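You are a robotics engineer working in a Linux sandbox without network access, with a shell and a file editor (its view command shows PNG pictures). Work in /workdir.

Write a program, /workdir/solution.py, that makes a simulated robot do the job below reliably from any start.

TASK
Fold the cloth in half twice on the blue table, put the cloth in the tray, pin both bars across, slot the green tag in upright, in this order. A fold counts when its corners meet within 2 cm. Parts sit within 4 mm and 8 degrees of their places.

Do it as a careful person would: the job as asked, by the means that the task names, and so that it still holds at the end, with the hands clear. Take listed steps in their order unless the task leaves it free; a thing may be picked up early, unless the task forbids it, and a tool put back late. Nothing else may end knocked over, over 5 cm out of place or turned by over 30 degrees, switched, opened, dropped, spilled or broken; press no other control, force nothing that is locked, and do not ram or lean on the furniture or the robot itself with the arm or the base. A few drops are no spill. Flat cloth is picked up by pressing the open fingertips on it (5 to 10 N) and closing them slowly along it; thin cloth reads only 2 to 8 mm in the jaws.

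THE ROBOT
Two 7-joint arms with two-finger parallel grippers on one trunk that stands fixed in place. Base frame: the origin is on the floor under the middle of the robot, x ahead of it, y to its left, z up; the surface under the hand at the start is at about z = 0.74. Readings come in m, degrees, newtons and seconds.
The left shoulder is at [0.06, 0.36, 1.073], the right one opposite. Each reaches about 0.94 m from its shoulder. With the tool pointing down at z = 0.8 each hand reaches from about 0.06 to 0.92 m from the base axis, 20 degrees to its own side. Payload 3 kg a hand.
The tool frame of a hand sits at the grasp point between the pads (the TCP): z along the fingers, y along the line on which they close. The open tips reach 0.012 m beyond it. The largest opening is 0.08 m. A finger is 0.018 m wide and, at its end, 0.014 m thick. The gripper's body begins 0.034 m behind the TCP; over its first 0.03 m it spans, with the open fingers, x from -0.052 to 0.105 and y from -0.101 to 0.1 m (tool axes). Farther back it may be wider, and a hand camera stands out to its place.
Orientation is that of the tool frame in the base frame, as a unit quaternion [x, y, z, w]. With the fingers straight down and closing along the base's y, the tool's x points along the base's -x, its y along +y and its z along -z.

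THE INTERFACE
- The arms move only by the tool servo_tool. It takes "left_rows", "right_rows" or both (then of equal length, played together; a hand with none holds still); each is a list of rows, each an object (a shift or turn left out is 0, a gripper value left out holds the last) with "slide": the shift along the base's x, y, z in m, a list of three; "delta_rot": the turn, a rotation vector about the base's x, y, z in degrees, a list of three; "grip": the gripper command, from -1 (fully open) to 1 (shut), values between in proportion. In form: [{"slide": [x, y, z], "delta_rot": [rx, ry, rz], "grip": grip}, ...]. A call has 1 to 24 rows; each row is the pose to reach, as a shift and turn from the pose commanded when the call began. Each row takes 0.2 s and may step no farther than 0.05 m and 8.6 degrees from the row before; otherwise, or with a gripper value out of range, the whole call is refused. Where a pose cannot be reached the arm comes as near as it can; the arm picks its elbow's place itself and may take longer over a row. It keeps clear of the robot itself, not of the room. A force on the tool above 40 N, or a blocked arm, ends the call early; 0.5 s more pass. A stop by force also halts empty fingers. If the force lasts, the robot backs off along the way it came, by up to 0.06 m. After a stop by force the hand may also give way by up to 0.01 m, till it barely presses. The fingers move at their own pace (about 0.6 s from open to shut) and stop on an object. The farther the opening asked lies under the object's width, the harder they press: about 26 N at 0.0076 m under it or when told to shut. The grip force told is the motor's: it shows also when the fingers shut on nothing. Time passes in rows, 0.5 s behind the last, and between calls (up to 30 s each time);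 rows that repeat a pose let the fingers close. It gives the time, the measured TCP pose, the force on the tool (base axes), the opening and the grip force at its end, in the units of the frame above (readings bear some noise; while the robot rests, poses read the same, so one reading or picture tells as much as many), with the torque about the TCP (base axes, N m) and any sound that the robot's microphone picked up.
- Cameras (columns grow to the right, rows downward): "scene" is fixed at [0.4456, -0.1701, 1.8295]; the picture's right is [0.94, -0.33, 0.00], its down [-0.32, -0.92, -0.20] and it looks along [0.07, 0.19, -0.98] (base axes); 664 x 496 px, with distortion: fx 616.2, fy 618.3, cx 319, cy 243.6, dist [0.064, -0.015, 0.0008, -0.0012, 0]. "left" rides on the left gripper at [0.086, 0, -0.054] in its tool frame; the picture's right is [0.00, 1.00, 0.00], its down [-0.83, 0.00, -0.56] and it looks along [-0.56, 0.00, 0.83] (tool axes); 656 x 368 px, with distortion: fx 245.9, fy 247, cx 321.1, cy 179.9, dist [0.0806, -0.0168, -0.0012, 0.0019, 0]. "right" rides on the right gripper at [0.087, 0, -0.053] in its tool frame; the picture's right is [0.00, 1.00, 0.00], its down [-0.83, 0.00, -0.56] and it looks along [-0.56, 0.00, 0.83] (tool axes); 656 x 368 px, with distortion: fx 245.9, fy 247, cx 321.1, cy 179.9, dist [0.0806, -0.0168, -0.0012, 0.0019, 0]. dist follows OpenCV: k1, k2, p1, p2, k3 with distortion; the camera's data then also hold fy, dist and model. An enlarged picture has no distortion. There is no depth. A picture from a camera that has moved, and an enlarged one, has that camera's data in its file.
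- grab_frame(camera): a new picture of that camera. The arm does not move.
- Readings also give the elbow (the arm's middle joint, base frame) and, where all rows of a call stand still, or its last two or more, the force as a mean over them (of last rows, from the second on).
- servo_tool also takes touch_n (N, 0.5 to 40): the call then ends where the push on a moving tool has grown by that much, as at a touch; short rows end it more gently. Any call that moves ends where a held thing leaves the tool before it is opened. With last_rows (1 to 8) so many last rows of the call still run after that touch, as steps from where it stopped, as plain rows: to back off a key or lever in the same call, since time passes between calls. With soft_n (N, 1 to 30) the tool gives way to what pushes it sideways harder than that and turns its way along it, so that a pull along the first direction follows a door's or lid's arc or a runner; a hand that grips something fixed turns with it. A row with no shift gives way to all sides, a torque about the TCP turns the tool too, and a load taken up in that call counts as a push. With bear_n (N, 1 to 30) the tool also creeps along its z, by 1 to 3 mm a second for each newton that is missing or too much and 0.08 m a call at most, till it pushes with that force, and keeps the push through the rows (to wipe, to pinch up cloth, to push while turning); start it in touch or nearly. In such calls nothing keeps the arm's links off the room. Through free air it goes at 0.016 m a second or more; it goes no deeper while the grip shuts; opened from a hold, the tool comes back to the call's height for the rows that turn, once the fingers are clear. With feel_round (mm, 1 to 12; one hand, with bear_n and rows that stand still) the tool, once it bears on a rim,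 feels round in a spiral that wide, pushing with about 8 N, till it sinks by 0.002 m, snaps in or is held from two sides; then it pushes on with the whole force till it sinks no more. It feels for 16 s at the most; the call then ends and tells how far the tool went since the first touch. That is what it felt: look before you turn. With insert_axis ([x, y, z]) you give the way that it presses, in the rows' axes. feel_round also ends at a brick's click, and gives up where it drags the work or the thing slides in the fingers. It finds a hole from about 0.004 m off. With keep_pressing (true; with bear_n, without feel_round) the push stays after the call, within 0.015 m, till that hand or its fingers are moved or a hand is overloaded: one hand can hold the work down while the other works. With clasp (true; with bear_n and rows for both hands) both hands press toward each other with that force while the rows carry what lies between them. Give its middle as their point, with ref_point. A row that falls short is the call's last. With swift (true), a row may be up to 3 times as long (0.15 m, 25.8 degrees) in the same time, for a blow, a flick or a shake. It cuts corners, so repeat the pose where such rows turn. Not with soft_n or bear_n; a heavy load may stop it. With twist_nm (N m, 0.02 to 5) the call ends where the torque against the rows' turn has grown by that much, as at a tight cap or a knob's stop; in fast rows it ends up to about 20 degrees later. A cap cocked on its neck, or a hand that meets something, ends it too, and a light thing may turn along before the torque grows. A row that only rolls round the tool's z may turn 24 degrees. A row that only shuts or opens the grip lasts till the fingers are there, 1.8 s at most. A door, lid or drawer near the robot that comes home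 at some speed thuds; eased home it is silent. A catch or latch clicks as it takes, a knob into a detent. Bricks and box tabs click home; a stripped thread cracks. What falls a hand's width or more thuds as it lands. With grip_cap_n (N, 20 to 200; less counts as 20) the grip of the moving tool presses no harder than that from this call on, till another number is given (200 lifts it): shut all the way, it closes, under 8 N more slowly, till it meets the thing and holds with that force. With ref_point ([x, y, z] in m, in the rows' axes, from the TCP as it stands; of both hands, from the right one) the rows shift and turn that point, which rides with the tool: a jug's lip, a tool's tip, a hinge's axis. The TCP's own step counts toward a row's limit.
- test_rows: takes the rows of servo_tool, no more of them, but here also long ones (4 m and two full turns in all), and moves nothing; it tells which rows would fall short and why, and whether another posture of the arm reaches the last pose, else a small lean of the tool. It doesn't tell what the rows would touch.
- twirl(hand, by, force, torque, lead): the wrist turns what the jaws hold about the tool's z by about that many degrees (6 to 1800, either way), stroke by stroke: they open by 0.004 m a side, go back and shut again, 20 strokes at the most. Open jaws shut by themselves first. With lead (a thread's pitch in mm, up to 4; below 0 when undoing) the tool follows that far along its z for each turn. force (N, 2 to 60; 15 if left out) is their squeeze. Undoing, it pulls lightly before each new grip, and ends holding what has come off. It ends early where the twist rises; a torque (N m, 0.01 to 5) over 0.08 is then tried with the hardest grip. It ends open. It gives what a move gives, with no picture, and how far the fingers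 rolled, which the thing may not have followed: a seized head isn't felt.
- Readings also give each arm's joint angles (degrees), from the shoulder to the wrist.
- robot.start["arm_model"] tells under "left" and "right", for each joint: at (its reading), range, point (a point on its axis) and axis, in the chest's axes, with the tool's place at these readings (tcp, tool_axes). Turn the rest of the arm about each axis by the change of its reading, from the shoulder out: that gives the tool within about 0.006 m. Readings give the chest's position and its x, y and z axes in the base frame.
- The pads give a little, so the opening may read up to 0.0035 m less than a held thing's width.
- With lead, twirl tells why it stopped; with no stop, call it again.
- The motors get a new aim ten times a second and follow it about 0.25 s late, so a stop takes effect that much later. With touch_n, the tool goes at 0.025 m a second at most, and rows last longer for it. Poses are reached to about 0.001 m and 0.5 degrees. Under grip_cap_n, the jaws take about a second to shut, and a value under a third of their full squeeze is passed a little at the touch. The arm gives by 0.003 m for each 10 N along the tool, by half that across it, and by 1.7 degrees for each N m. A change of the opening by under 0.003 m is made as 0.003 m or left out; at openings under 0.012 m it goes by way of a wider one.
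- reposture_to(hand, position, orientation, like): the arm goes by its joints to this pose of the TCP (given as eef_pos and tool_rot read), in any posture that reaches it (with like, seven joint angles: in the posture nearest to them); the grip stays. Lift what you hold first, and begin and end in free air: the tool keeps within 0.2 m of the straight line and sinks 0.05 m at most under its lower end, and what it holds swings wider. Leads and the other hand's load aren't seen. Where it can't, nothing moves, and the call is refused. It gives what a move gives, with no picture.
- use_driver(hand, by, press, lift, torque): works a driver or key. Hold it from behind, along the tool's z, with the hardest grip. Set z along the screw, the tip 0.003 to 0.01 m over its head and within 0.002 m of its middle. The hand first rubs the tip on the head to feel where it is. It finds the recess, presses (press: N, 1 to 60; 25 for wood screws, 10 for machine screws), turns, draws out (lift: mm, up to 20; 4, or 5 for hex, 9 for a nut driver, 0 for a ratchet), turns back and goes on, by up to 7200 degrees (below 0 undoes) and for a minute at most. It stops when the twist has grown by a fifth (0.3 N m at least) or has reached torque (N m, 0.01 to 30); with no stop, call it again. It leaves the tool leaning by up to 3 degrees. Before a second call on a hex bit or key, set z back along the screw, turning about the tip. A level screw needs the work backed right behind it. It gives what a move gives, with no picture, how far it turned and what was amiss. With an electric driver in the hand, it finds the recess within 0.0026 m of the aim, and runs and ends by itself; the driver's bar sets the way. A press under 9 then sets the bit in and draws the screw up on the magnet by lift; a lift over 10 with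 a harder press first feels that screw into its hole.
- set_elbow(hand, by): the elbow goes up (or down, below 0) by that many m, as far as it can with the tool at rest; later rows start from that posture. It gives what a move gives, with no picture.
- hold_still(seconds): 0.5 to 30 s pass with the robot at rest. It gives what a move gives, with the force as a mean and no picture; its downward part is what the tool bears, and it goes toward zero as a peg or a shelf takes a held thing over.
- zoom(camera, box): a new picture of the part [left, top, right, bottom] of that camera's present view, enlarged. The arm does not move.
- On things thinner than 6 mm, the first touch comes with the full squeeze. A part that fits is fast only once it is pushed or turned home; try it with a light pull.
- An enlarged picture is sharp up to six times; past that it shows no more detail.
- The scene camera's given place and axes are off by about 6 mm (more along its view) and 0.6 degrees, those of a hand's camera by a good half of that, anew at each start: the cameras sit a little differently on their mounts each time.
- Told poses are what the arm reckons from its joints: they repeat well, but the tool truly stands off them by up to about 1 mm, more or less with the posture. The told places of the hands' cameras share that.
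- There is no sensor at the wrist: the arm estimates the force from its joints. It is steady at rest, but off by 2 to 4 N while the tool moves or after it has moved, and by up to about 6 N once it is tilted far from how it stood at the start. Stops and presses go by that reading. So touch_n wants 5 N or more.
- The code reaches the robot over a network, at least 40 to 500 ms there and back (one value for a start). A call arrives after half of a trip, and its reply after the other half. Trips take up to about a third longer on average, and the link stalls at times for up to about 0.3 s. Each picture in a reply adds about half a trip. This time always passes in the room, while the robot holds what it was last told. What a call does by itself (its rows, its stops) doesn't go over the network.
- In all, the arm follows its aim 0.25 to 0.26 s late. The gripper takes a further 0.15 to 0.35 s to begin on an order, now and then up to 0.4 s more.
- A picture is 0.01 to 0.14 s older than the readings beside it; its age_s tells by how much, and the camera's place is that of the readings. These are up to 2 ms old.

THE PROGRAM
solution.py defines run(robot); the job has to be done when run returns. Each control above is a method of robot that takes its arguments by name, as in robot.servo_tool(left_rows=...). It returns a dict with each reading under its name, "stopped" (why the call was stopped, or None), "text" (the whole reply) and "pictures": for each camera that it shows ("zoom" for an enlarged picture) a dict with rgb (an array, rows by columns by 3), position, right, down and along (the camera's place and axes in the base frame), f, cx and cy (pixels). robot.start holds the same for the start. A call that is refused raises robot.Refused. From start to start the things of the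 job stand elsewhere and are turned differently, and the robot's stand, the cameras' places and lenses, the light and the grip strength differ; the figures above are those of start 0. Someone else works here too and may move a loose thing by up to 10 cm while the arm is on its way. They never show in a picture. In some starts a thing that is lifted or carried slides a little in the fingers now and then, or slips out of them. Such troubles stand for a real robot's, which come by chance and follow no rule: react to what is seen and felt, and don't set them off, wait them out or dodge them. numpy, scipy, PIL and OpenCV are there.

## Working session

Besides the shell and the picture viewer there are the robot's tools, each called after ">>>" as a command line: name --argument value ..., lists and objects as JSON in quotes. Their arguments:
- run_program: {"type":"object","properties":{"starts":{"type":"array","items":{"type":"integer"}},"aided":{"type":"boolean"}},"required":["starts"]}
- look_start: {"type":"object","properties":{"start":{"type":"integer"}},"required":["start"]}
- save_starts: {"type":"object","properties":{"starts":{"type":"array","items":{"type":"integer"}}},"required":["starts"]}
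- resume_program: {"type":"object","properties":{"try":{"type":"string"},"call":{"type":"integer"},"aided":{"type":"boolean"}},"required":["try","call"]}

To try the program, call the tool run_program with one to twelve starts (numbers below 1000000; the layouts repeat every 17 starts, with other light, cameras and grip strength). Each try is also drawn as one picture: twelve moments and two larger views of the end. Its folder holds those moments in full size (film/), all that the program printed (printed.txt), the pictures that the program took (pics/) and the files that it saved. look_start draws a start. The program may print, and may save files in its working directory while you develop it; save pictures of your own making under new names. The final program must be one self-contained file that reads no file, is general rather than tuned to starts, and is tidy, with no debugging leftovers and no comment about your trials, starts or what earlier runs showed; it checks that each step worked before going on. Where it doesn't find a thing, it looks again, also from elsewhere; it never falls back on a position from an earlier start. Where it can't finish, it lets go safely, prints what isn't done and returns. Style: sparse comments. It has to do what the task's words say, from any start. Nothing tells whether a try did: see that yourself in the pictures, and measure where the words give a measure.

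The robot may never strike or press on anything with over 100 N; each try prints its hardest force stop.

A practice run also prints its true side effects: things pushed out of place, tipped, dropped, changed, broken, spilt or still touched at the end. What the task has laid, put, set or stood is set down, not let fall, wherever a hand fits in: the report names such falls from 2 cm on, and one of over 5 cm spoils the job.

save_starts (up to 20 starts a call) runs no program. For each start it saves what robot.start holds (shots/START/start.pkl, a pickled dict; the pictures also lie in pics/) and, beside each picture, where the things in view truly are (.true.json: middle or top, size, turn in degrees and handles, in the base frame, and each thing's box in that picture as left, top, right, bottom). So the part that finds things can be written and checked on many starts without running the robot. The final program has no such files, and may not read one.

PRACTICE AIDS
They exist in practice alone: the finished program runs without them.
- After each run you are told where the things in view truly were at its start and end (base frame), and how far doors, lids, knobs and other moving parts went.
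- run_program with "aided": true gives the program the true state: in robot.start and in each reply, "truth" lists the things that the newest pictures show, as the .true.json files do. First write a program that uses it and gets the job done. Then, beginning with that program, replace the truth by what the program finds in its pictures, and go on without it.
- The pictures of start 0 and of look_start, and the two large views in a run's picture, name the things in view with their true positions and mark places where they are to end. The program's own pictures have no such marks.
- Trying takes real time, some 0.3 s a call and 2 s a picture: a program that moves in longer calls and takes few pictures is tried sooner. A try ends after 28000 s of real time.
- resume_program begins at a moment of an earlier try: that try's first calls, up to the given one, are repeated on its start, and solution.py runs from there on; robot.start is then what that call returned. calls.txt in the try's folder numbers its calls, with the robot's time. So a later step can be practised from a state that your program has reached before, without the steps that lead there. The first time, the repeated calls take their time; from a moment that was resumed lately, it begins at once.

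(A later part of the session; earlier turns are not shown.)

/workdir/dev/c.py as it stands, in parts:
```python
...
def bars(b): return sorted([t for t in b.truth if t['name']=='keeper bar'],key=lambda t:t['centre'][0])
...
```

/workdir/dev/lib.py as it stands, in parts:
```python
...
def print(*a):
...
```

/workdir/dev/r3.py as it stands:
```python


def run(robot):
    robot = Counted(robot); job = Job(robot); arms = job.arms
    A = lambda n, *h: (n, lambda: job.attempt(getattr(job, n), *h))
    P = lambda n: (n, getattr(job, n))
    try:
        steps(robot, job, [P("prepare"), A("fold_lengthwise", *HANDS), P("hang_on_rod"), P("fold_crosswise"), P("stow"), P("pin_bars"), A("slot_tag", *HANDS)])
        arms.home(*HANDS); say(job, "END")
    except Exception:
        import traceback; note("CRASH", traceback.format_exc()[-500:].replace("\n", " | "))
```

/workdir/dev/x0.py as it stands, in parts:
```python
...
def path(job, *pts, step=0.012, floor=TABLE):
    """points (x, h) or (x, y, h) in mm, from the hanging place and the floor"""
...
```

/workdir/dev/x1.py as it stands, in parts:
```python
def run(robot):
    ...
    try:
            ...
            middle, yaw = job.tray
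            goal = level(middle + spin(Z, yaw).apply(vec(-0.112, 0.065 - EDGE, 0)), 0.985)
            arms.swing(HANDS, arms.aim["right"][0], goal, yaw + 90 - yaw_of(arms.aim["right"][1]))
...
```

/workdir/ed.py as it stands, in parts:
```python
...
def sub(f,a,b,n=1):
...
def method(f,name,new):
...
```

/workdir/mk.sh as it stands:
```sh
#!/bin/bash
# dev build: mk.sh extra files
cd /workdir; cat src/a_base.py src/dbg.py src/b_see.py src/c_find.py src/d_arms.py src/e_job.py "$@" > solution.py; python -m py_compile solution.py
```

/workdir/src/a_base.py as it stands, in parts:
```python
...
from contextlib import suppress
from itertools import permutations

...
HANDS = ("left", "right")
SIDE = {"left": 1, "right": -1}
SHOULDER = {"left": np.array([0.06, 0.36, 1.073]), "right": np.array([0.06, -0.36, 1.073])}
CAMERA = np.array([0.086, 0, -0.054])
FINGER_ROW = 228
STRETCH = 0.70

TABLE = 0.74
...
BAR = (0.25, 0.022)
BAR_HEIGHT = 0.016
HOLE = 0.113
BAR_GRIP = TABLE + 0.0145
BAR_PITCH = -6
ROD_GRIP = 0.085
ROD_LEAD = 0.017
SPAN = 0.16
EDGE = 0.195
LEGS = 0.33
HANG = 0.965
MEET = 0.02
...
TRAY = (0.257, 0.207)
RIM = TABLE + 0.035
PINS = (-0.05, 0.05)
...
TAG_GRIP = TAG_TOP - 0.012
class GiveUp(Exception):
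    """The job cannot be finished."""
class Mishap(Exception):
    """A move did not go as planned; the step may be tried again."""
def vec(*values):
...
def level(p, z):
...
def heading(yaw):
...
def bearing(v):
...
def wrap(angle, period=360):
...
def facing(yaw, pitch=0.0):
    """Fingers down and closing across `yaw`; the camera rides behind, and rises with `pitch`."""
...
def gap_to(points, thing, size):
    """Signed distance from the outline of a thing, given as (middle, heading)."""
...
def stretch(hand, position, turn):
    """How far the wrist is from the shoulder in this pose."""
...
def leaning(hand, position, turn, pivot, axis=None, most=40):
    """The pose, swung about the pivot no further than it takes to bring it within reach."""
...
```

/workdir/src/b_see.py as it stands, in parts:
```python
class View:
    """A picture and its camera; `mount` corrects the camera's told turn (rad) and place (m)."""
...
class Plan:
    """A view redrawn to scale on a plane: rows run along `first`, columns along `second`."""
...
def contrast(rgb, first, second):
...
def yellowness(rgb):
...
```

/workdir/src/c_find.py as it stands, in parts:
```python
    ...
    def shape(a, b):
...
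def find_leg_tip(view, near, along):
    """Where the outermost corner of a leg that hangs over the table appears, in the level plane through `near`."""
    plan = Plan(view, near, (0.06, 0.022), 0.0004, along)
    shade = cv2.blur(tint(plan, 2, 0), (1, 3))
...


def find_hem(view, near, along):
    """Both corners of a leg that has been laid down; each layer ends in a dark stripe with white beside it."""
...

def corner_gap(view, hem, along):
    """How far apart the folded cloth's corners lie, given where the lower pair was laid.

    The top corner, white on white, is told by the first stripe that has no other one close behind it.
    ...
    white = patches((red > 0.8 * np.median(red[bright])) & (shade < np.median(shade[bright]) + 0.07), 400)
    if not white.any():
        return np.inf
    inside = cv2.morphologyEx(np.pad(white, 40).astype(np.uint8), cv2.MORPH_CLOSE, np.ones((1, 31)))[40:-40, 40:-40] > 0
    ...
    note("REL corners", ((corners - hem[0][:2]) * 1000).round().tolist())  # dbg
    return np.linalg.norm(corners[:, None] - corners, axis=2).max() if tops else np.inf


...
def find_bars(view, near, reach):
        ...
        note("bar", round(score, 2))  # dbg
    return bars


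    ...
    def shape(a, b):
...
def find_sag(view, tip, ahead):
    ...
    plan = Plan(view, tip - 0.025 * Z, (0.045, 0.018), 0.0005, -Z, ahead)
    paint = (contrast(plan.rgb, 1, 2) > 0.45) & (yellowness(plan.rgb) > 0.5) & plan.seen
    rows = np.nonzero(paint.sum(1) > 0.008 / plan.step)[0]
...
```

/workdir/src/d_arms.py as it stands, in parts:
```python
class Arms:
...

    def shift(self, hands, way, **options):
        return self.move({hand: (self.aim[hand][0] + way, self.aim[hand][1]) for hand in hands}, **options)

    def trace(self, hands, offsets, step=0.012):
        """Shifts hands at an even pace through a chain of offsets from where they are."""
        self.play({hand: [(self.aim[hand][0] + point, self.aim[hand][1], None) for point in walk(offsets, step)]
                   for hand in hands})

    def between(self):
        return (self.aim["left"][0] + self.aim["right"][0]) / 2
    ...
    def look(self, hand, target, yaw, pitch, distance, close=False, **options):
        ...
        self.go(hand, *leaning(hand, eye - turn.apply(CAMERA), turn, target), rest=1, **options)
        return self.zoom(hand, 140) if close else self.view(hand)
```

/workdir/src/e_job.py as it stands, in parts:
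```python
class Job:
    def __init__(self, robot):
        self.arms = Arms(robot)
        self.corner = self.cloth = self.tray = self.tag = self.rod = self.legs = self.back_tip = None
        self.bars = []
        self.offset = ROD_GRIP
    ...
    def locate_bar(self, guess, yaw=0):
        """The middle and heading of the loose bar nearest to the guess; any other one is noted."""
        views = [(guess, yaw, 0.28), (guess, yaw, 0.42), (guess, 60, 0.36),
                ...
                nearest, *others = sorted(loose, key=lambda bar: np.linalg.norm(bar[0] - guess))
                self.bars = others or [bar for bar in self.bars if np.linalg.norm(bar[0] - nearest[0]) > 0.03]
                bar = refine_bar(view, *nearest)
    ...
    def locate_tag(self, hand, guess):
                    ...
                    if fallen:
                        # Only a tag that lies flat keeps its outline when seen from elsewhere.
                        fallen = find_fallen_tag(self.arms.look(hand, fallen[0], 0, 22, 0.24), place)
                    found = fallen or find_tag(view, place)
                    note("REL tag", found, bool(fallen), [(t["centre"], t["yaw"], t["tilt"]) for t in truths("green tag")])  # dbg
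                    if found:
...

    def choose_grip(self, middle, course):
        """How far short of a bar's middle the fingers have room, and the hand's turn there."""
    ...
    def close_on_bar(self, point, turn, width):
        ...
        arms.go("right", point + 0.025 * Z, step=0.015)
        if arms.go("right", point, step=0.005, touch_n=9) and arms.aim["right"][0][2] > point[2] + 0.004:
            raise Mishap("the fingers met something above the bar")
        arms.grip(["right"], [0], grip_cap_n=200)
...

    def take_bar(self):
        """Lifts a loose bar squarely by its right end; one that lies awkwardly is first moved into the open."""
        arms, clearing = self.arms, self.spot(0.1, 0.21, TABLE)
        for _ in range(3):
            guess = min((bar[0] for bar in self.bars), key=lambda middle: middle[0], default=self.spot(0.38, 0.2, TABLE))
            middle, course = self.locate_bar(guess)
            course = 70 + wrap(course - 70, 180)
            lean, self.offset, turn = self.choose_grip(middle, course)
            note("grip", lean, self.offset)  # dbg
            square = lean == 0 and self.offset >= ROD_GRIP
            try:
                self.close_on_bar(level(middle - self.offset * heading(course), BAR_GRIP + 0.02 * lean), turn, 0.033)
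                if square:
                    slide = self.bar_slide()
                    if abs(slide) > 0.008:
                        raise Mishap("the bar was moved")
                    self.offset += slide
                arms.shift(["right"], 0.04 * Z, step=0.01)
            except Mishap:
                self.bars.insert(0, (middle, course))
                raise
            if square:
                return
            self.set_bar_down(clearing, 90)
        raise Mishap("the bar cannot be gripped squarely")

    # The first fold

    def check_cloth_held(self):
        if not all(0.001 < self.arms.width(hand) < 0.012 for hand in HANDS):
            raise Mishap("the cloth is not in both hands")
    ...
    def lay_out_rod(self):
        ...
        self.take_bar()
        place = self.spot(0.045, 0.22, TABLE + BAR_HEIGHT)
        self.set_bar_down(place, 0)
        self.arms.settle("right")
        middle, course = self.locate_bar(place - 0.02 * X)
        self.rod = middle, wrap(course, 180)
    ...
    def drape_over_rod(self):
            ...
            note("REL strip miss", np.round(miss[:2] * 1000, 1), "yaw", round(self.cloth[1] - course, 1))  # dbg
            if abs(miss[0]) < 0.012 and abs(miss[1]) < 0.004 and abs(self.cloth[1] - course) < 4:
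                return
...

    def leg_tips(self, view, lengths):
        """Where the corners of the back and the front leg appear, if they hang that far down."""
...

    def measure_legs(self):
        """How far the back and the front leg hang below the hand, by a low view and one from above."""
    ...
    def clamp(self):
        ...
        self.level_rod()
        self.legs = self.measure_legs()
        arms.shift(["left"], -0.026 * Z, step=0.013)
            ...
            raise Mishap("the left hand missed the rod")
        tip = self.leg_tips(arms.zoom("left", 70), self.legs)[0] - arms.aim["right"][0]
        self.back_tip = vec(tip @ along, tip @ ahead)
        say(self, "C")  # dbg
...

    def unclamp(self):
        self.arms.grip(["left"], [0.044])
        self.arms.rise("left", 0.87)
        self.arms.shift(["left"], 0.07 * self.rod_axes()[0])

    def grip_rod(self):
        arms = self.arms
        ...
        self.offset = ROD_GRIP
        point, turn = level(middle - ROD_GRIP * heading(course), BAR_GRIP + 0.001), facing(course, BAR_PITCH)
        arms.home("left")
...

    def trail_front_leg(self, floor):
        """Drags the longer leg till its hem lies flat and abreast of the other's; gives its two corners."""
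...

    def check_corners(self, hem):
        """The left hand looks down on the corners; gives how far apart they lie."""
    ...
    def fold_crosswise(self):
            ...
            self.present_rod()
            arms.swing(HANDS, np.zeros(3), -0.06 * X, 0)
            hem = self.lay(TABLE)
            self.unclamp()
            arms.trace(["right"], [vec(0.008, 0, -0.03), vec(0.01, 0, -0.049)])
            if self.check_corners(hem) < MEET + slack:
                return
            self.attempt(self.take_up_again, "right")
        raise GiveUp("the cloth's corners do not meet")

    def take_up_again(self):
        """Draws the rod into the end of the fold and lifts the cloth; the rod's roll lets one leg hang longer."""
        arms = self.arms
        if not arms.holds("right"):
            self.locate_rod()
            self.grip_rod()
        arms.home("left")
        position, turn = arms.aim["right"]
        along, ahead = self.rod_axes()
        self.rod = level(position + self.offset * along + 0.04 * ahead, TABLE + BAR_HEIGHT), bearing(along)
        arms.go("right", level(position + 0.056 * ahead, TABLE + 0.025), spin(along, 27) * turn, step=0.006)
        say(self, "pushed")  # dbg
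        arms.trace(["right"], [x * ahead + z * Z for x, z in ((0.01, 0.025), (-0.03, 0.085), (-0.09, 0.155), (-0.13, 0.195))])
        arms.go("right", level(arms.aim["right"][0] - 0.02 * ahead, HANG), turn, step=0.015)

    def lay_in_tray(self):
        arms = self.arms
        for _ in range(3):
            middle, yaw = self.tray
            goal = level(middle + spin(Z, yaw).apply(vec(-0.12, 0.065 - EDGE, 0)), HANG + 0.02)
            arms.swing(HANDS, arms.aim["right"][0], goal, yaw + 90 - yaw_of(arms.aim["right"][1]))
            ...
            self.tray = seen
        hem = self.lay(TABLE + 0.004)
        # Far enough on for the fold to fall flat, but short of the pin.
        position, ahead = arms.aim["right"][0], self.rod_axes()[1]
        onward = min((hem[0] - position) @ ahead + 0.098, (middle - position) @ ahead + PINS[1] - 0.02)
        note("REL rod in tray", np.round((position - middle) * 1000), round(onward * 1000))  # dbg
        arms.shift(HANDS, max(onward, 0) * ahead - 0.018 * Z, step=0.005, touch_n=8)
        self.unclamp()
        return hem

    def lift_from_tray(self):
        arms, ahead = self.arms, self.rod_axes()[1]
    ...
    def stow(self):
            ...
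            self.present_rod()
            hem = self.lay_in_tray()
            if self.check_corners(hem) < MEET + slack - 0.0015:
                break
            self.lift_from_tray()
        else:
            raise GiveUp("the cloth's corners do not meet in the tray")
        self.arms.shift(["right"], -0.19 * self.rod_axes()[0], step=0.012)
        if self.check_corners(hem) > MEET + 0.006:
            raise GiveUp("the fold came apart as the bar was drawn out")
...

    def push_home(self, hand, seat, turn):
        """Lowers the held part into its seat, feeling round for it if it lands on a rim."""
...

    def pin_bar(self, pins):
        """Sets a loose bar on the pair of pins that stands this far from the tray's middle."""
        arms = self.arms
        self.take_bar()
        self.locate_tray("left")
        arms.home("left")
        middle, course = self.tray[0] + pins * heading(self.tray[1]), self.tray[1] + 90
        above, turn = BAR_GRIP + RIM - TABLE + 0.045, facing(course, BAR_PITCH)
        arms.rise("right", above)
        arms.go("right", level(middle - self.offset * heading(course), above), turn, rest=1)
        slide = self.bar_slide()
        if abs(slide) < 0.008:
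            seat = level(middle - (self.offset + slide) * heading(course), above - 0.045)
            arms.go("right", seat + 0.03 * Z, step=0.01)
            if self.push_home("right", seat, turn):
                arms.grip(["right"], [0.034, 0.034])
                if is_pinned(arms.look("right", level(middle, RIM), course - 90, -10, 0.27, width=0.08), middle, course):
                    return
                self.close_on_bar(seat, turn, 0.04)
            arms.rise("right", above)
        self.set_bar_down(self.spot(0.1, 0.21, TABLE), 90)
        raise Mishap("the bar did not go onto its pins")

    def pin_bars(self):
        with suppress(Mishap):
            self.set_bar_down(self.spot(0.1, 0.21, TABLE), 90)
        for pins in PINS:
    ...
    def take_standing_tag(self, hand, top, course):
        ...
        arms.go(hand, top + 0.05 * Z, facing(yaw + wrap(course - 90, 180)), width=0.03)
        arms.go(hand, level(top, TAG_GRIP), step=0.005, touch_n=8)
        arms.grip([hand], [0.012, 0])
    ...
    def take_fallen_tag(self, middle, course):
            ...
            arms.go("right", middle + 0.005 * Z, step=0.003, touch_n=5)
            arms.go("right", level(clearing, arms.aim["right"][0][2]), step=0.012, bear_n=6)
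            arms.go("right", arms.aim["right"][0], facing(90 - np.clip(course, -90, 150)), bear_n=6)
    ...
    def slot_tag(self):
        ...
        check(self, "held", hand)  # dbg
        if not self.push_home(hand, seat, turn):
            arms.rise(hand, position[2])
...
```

```bash
cd /workdir && python3 - <<'EOF'
from ed import *
sub(B,"from itertools import permutations","from itertools import permutations, product")
sub(B,"FINGER_ROW = 228","CAMERA_AXES = np.array([[0, 1, 0], [-0.83, 0, -0.56], [-0.56, 0, 0.83]])\nFINGER_ROW = 228")
sub(B,"STRETCH = 0.70","STRETCH = 0.705")
sub(B,"BAR_GRIP = TABLE + 0.0145","BAR_GRIP = TABLE + 0.0155")
sub(B,"ROD_LEAD = 0.017","ROD_LEAD = 0.029")
sub(B,"LEGS = 0.33\nHANG = 0.965","LEGS = 0.338\nHANG = 0.995")
method(A,'zoom','''
    def zoom(self, hand, point):
        """An enlarged view round a point, by the hand's camera."""
        position, turn = self.pose(hand)
        lens, half = self.robot.start["pictures"][hand], np.array([120, 70])
        ray = CAMERA_AXES @ (turn.inv().apply(point - position) - CAMERA)
        pixel = lens["f"] * ray[:2] / ray[2] + (lens["cx"], lens["cy"])
        pixel = np.clip(pixel, half, lens["rgb"].shape[1::-1] - half).astype(int)
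        reply = self.robot.zoom(camera=hand, box=np.r_[pixel - half, pixel + half].tolist())
        saw(self, hand, reply, "z")  # dbg
        return View(reply["pictures"]["zoom"], self.mount[hand])
''')
sub(A,"self.zoom(hand, 140)","self.zoom(hand, target)")
sub(A,'''    def shift(self''','''    def lower(self, hand, goal, step=0.005, force=9):
        """Feels its way down to the goal; False if something is in the way. A single stop may be noise."""
        for _ in range(2):
            if not self.go(hand, goal, step=step, touch_n=force) or self.aim[hand][0][2] < goal[2] + 0.003:
                return True
        return False

    def shift(self''')
sub(F,"(contrast(plan.rgb, 1, 2) > 0.45) & (yellowness(plan.rgb) > 0.5) & plan.seen","(contrast(plan.rgb, 1, 2) > 0.45) & (np.abs(contrast(plan.rgb, 0, 1) - 0.12) < 0.17) & plan.seen")
sub(F,'''def corner_gap(view, hem, along):
    """How far apart the folded cloth's corners lie, given where the lower pair was laid.
''','''def find_corners(view, hem, along):
    """The folded cloth's four corners, given where the lower pair was laid.
''')
sub(F,'''    if not white.any():
        return np.inf''','''    if not white.any():
        return None''')
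sub(F,"    return np.linalg.norm(corners[:, None] - corners, axis=2).max() if tops else np.inf","    return corners if tops else None")

sub(J,"self.rod = self.legs = self.back_tip = None","self.rod = self.leg = self.back_tip = self.hem = None")
sub(J,'''        """The middle and heading of the loose bar nearest to the guess; any other one is noted."""''','''        """The middle and heading of the loose bar nearest to the guess, and any other one in sight."""''')
sub(J,"[bar for bar in self.bars if np.linalg.norm(bar[0] - nearest[0]) > 0.03]","[bar for bar in self.bars if gap_to(bar[0], nearest, BAR) > 0.01]")
sub(J,"                    return bar\n","                    return *bar, others\n")
sub(J,'''                        # Only a tag that lies flat keeps its outline when seen from elsewhere.
                        fallen = find_fallen_tag(self.arms.look(hand, fallen[0], 0, 22, 0.24), place)
''','''                        # Only a tag that lies flat keeps its outline when seen from elsewhere.
                        again = find_fallen_tag(self.arms.look(hand, fallen[0], -50 * SIDE[hand], -5, 0.25), place)
                        fallen = fallen if again and np.linalg.norm(again[0] - fallen[0]) < 0.012 else None
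''')
method(J,'choose_grip','''
    def choose_grip(self, middle, course, others):
        """How far short of a bar's middle the hand can reach it and has room, if anywhere."""
        along, across = heading(course), heading(course + 90)
        for offset in (ROD_GRIP, 0.1):
            point = level(middle - offset * along, BAR_GRIP)
            tips = point + np.outer([-0.023, 0.023], across)
            room = [gap_to(self.tag[0] + np.outer([0, 0.06], X), (point - 0.027 * along, course), (0.19, 0.23)),
                    gap_to(tips, self.tray, TRAY), *(gap_to(tips, bar, BAR) for bar in others)]
            if np.min(room) > 0.008 and stretch("right", point, facing(course, BAR_PITCH)) < STRETCH:
                return offset
        return None

    def way_out(self, middle, course):
        """How far a bar has to go back along itself to be clear of the tags."""
        tip = middle + BAR[0] / 2 * heading(course) - self.tag[0]
        return min(0.24, max(tip[1] + 0.07, 0) / max(heading(course)[1], 0.5)) * (tip[0] > -0.06)

    def draw_bar(self, middle, course):
        """Slides a bar that cannot be gripped into the open, with both fingertips pressed on its end."""
        arms, along = self.arms, heading(course)
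        point = level(middle - 0.095 * along, TABLE + BAR_HEIGHT)
        position, turn = leaning("right", point + 0.012 * Z, facing(wrap(course - 90, 180)), point, along, 26)
        back = -max(self.way_out(middle, course), 0.06) * along
        nearer = -max(np.linalg.norm((point + back - SHOULDER["right"])[:2]) - 0.74, 0) * X
        self.bars.insert(0, (middle + back + nearer, course))
        arms.go("right", position + 0.08 * Z, turn, width=0.02)
        arms.go("right", position + 0.015 * Z, step=0.02)
        arms.go("right", position - 0.003 * Z, step=0.003, touch_n=6)
        arms.grip(["right"], [None] * 4, bear_n=6)
        arms.trace(["right"], [back, back + nearer], 0.008, bear_n=6)
        arms.rise("right", 0.88)
''')
sub(A,"def trace(self, hands, offsets, step=0.012):","def trace(self, hands, offsets, step=0.012, **options):")
sub(A,"                   for hand in hands})\n\n    def between","                   for hand in hands}, **options)\n\n    def between")
sub(J,'''        if arms.go("right", point, step=0.005, touch_n=9) and arms.aim["right"][0][2] > point[2] + 0.004:''','''        if not arms.lower("right", point):''')
sub(J,'''        arms.go("right", point, step=0.005, touch_n=9)
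        arms.grip(["right"], [0.04])''','''        arms.lower("right", point)
        arms.grip(["right"], [0.04])''')
method(J,'take_bar','''
    def take_bar(self):
        """Lifts a loose bar by its near end and brings it round the tags into the open.

        Gives the slide that the camera reads for a bar that has not slid.
        """
        arms = self.arms
        for _ in range(4):
            guess = min((bar[0] for bar in self.bars), key=lambda middle: middle[0], default=self.spot(0.38, 0.2, TABLE))
            middle, course, others = self.locate_bar(guess)
            course = 70 + wrap(course - 70, 180)
            self.offset = self.choose_grip(middle, course, others)
            note("grip", self.offset, others)  # dbg
            if self.offset:
                break
            self.draw_bar(middle, course)
        else:
            raise GiveUp("a bar lies where it cannot be gripped")
        self.bars.insert(0, (middle, course))
        point = level(middle - self.offset * heading(course), BAR_GRIP)
        self.close_on_bar(point, facing(course, BAR_PITCH), 0.033)
        slide = self.bar_slide()
        if abs(slide) > 0.004:
            raise Mishap("the bar was moved")
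        arms.shift(["right"], 0.04 * Z, step=0.01)
        arms.trace(["right"], [-self.way_out(middle, course) * heading(course),
                               self.spot(0.16, 0.11, BAR_GRIP) - point], 0.025)
        self.bars.pop(0)
        return slide
''')
sub(J,'''        place = self.spot(0.045, 0.22, TABLE + BAR_HEIGHT)''','''        place = self.spot(0.052, 0.233, TABLE + BAR_HEIGHT)''')
sub(J,"middle, course = self.locate_bar(place - 0.02 * X)","middle, course, _ = self.locate_bar(place - 0.02 * X)")
sub(J,"abs(miss[1]) < 0.004","abs(miss[1]) < 0.005")
sub(J,"level(middle - ROD_GRIP * heading(course), BAR_GRIP + 0.001)","level(middle - ROD_GRIP * heading(course), BAR_GRIP)")
method(J,'leg_tips','''
    def leg_tip(self, side, length):
        """Where a leg's corners hang, if it is that long and that far ahead of the rod."""
        along, ahead = self.rod_axes()
        return self.arms.aim["right"][0] + EDGE * along + side * ahead - length * Z
''')
method(J,'measure_legs','''
    def measure_leg(self):
        """How far the front leg hangs below the hand, by a low view and one from above."""
        arms, usual = self.arms, self.leg_tip(0.019, 0.198)
        position, (along, _) = arms.aim["right"][0], self.rod_axes()
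        views = [arms.look("left", usual, bearing(-along), -30, 0.26, True)]
        say(self, "A")  # dbg
        arms.go("left", position + (SPAN + 0.11) * along + 0.03 * Z, facing(bearing(-along), BAR_PITCH))
        arms.go("left", position + SPAN * along + 0.03 * Z, rest=2)
        views.append(arms.zoom("left", usual))
        tips = [find_leg_tip(view, usual, along) for view in views]
        slopes = [(tip - view.eye) @ along / (view.eye - tip)[2] for tip, view in zip(tips, views)]
        length = (position - usual)[2] + (tips[1] - tips[0]) @ along / (slopes[0] - slopes[1])
        note("REL leg", round(length * 1000, 1))  # dbg
        if not 0.15 < length < 0.25:
            raise Mishap("the cloth does not hang as it should")
        return length
''')
sub(F,"plan = Plan(view, near, (0.06, 0.022), 0.0004, along)","plan = Plan(view, near, (0.07, 0.022), 0.0004, along)")
sub(J,"self.legs = self.measure_legs()","self.leg = self.measure_leg()")
sub(J,'''        tip = self.leg_tips(arms.zoom("left", 70), self.legs)[0] - arms.aim["right"][0]
''','''        usual = self.leg_tip(-0.025, LEGS - self.leg)
        tip = find_leg_tip(arms.zoom("left", usual), usual, along) - arms.aim["right"][0]
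''')
method(J,'unclamp','''
    def unclamp(self):
        arms = self.arms
        arms.grip(["left"], [0.044])
        arms.trace(["left"], [0.025 * Z, 0.07 * self.rod_axes()[0] + 0.09 * Z], 0.025)
''')
method(J,'trail_front_leg','''
    def trail(self, length, floor):
        """Lands a hanging leg and drags it till its hem lies flat."""
        ahead = self.rod_axes()[1]
        touch = (floor + length - self.arms.aim["right"][0][2]) * Z
        self.arms.trace(HANDS, [touch + 0.009 * Z, touch + 0.04 * ahead - 0.011 * Z, touch + 0.07 * ahead - 0.019 * Z])

    def see_hem(self, floor, side):
        near = level(self.leg_tip(side, 0), floor + 0.001)
        return find_hem(self.arms.zoom("left", near), near, self.rod_axes()[0])

    def lay_front_leg(self, floor):
        arms, ahead = self.arms, self.rod_axes()[1]
        self.trail(self.leg, floor)
        say(self, "drag")  # dbg
        for pull in (0.012, 0.03, 0.045):
            arms.trace(HANDS, [pull * ahead, (pull - 0.033) * ahead], 0.01)
            self.hem = self.see_hem(floor, 0)
            if self.hem is not None:
                return
        raise GiveUp("the hem is not seen where it was laid")

    def lay_back_leg(self, floor):
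        """Lands the back leg behind the front one's hem, and drags it on till their corners meet."""
        arms, length = self.arms, LEGS - self.leg
        along, ahead = self.rod_axes()
        hem = self.hem.mean(0) - arms.aim["right"][0]
        side = np.clip(hem @ along - self.back_tip[0], -0.02, 0.02)
        say(self, "hover")  # dbg
        note("REL hem", round(hem @ ahead * 1000, 1), round(hem @ along * 1000, 1), "side", round(side * 1000, 1))  # dbg
        start, down = (hem @ ahead - 0.004) * ahead, (floor + length + 0.012 - arms.aim["right"][0][2]) * Z
        arms.trace(HANDS, [start, start + down, start + down + side * along], 0.01)
        say(self, "shifted")  # dbg
        self.trail(length, floor)
        say(self, "trailed")  # dbg
        back = self.see_hem(floor, -0.083)
        note("BACK", back is not None and back.tolist(), self.hem.tolist())  # dbg
        k = corners(self)[0]; miss = (self.hem.mean(0) - k[[3, 0]].mean(0)) @ ahead  # dbg
        note("REL backmiss", round(miss * 1000, 1), back is not None and ((self.hem.mean(0) - back) @ ahead * 1000).round())  # dbg
        if miss > 0.001:
            arms.shift(HANDS, min(miss, 0.035) * ahead, step=0.005)
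        say(self, "dragged")  # dbg
''')
method(J,'lay','''
    def lay(self, floor, room=np.inf):
        """Lays the hanging cloth down folded, and leans the fold forward as far as there is room."""
        arms, ahead = self.arms, self.rod_axes()[1]
        self.lay_front_leg(floor)
        self.lay_back_leg(floor)
        position = arms.aim["right"][0]
        onward = max(min(self.hem.mean(0) @ ahead + 0.098, room) - position @ ahead, 0) * ahead
        arms.trace(HANDS, [(TABLE + 0.085 - position[2]) * Z, onward + (TABLE + 0.068 - position[2]) * Z])
        arms.shift(HANDS, -0.014 * Z, step=0.005, touch_n=8)
        say(self, "laid")  # dbg
        self.unclamp()
''')
method(J,'check_corners','''
    def check_corners(self):
        """The left hand looks down on the corners; gives how far apart they lie."""
        along, ahead = self.rod_axes()
        view = self.arms.look("left", self.hem[0] + 0.015 * ahead, bearing(-along), 0, 0.2, True)
        note("HEM", self.hem.tolist())  # dbg
        say(self, "free")  # dbg
        corners = find_corners(view, self.hem, along)
        if corners is None:
            return np.inf
        self.rearmost = min(corners @ ahead[:2])
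        note("REL estimate", round(np.linalg.norm(corners[:, None] - corners, axis=2).max() * 1000, 1))  # dbg
        return np.linalg.norm(corners[:, None] - corners, axis=2).max()
''')
sub(J,'''        position = arms.aim["right"][0]
        onward = max(''','''        position, self.rearmost = arms.aim["right"][0], min(self.hem @ ahead)
        onward = max(''')
sub(J,"self.back_tip = self.hem = None","self.back_tip = None\n        self.hem = self.rearmost = None")
sub(J,'''            hem = self.lay(TABLE)
            self.unclamp()
            arms.trace(["right"], [vec(0.008, 0, -0.03), vec(0.01, 0, -0.049)])
            if self.check_corners(hem) <''','''            self.lay(TABLE)
            arms.shift(["right"], vec(0.008, 0, -0.031), step=0.012)
            if self.check_corners() <''')
sub(J,"arms.swing(HANDS, np.zeros(3), -0.06 * X, 0)","arms.swing(HANDS, np.zeros(3), -0.04 * X, 0)")
method(J,'take_up_again','''
    def take_up_again(self):
        """Lifts the folded cloth with the rod short of the fold, so that the front leg hangs longer."""
        arms = self.arms
        if not arms.holds("right"):
            self.locate_rod()
            self.grip_rod()
        arms.home("left")
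        position, (along, ahead) = arms.aim["right"][0], self.rod_axes()
        position = level(position + (self.rearmost + 0.128 - position @ ahead) * ahead, TABLE + 0.025)
        self.rod = level(position + self.offset * along, TABLE + BAR_HEIGHT), bearing(along)
        arms.go("right", position, step=0.006)
        say(self, "pushed")  # dbg
        self.lift_rod(HANG)

    def lift_rod(self, height):
        """Lifts the rod on a curve back over the corners, which then have least way to slide."""
        ahead, rise = self.rod_axes()[1], (height - self.arms.aim["right"][0][2]) * Z
        self.arms.trace(["right"], [0.12 * rise, 0.4 * rise - 0.03 * ahead, 0.72 * rise - 0.08 * ahead, rise - 0.11 * ahead])
''')
sub(J,'''        hem = self.lay(TABLE + 0.004)
        # Far enough on for the fold to fall flat, but short of the pin.
        position, ahead = arms.aim["right"][0], self.rod_axes()[1]
        onward = min((hem[0] - position) @ ahead + 0.098, (middle - position) @ ahead + PINS[1] - 0.02)
        note("REL rod in tray", np.round((position - middle) * 1000), round(onward * 1000))  # dbg
        arms.shift(HANDS, max(onward, 0) * ahead - 0.018 * Z, step=0.005, touch_n=8)
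        self.unclamp()
        return hem
''','''        self.lay(TABLE + 0.004, middle @ self.rod_axes()[1] + PINS[1] - 0.02)
        note("REL rod in tray", np.round((arms.aim["right"][0] - middle) * 1000))  # dbg
''')
sub(J,"vec(-0.12, 0.065 - EDGE, 0)","vec(-0.112, 0.065 - EDGE, 0)")
method(J,'lift_from_tray','')
sub(J,'''            hem = self.lay_in_tray()
            if self.check_corners(hem) < MEET + slack - 0.0015:
                break
            self.lift_from_tray()
''','''            self.lay_in_tray()
            if slack == 0: self.check_corners()  # dbg
            if slack == 0 and int(self.arms.reading["time_s"]) % 2: self.arms.home("left"); self.lift_rod(HANG + 0.02); continue  # dbg
            if self.check_corners() < MEET + slack - 0.0015:
                break
            self.arms.home("left")
            self.lift_rod(HANG + 0.02)
''')
sub(J,"if self.check_corners(hem) > MEET + 0.006","if self.check_corners() > MEET + 0.006")
method(J,'push_home','''
    def push_home(self, hand, seat, loose):
        """Lowers the held part into its seat; if it lands on a rim, it is tried all round, first along `loose`."""
        arms, height = self.arms, self.arms.aim[hand][0][2]
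        for i, j in sorted(product(range(-2, 3), range(-1, 2)), key=lambda hop: hop[0] ** 2 + 1.5 * hop[1] ** 2):
            point = seat + 0.003 * (i * loose + j * np.cross(Z, loose))
            arms.rise(hand, height)
            arms.go(hand, level(point, height), rest=1)
            arms.lower(hand, point - 0.002 * Z, 0.003, 6)
            note("seat", (arms.aim[hand][0] - seat) * 1000)  # dbg
            if arms.aim[hand][0][2] < seat[2] + 0.004:
                return point
        return None
''')
method(J,'pin_bar','''
    def pin_bar(self, pins):
        """Sets a loose bar on the pair of pins that stands this far from the tray's middle."""
        arms = self.arms
        still = self.take_bar()
        self.locate_tray("left")
        arms.home("left")
        middle, course = self.tray[0] + pins * heading(self.tray[1]), self.tray[1] + 90
        along, turn = heading(course), facing(course, BAR_PITCH)
        seat = level(middle - self.offset * along, BAR_GRIP + RIM - TABLE)
        arms.go("right", level(arms.aim["right"][0], seat[2] + 0.045), turn)
        arms.go("right", seat + 0.045 * Z, rest=1)
        slide = self.bar_slide() - still
        if abs(slide) < 0.008:
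            arms.go("right", seat - slide * along + 0.028 * Z, step=0.01)
            point = self.push_home("right", seat - slide * along, along)
            if point is not None:
                arms.grip(["right"], [0.034, 0.034])
                middle = level(point + (self.offset + slide) * along, RIM)
                if is_pinned(arms.look("right", middle, course - 90, -10, 0.27, width=0.08), middle, course):
                    return
                self.close_on_bar(point, turn, 0.04)
            arms.rise("right", seat[2] + 0.045)
        self.set_bar_down(self.spot(0.1, 0.21, TABLE), 90)
        raise Mishap("the bar did not go onto its pins")
''')
sub(J,"if not self.push_home(hand, seat, turn):","if self.push_home(hand, seat, square.apply(X)) is None:")
sub(J,'''        arms.go(hand, level(top, TAG_GRIP), step=0.005, touch_n=8)''','''        arms.lower(hand, level(top, TAG_GRIP), force=6)''')
sub(J,'''            arms.go("right", level(clearing, arms.aim["right"][0][2]), step=0.012, bear_n=6)''','''            arms.grip(["right"], [None] * 4, bear_n=6)
            arms.go("right", level(clearing, arms.aim["right"][0][2]), step=0.006, bear_n=6)''')
EOF
./mk.sh dev/r3.py; grep -n "legs\|corner_gap" src/*.py; python3 - <<'EOF'
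import sys; sys.path.insert(0,'/workdir')
from t_lib import *
import re
# hue of the rod's end face and top face over runs
for d in sorted(glob.glob('/workdir/runs/09[56]*')):
    L=open(d+'/log.txt').read().split('\n')
    for i,l in enumerate(L):
        m=re.search(r'pic (\d+_l)$',l)
        if m and ('REL sag' in L[i+1] or "tip is not" in L[i+1]):
            im=cv2.imread(d+'/'+m[1]+'.png')[200:280,300:350,::-1].astype(float); k=contrast(im,1,2)>0.35
            print(d[-7:],np.round(np.percentile(contrast(im,0,1)[k],[5,50,95]),2).tolist(),np.round(np.percentile(contrast(im,1,2)[k],[50]),2).tolist(),end='; '); break
EOF
```

```text
src/d_arms.py:51:        legs, count = {}, 1
src/d_arms.py:57:            legs[hand] = (start, position - start, yaws[0], yaws[1] - yaws[0], tilt, change)
src/d_arms.py:63:                          for hand, (start, way, yaw, twist, tilt, change) in legs.items()}, **options)
start25 [0.14, 0.17, 0.22] [0.72]; start28 [0.15, 0.17, 0.22] [0.68]; start30 [0.14, 0.16, 0.29] [0.68]; start31 [0.13, 0.15, 0.17] [0.67]; start32 [0.15, 0.18, 0.25] [0.73]; start36 [0.1, 0.12, 0.16] [0.69]; start46 [0.13, 0.16, 0.22] [0.7]; start51 [0.14, 0.16, 0.17] [0.69]; start52 [0.1, 0.12, 0.17] [0.61]; start53 [0.12, 0.14, 0.23] [0.58]; start54 [0.14, 0.17, 0.2] [0.69]; start55 [0.16, 0.18, 0.24] [0.77]; start57 [0.14, 0.15, 0.18] [0.63]; start58 [0.13, 0.15, 0.19] [0.64]; start59 [0.12, 0.13, 0.18] [0.64]; start60 [0.1, 0.12, 0.19] [0.66]; start61 [0.12, 0.15, 0.21] [0.75]; start65 [0.12, 0.13, 0.18] [0.65]; start66 [0.09, 0.1, 0.15] [0.61]; 
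```

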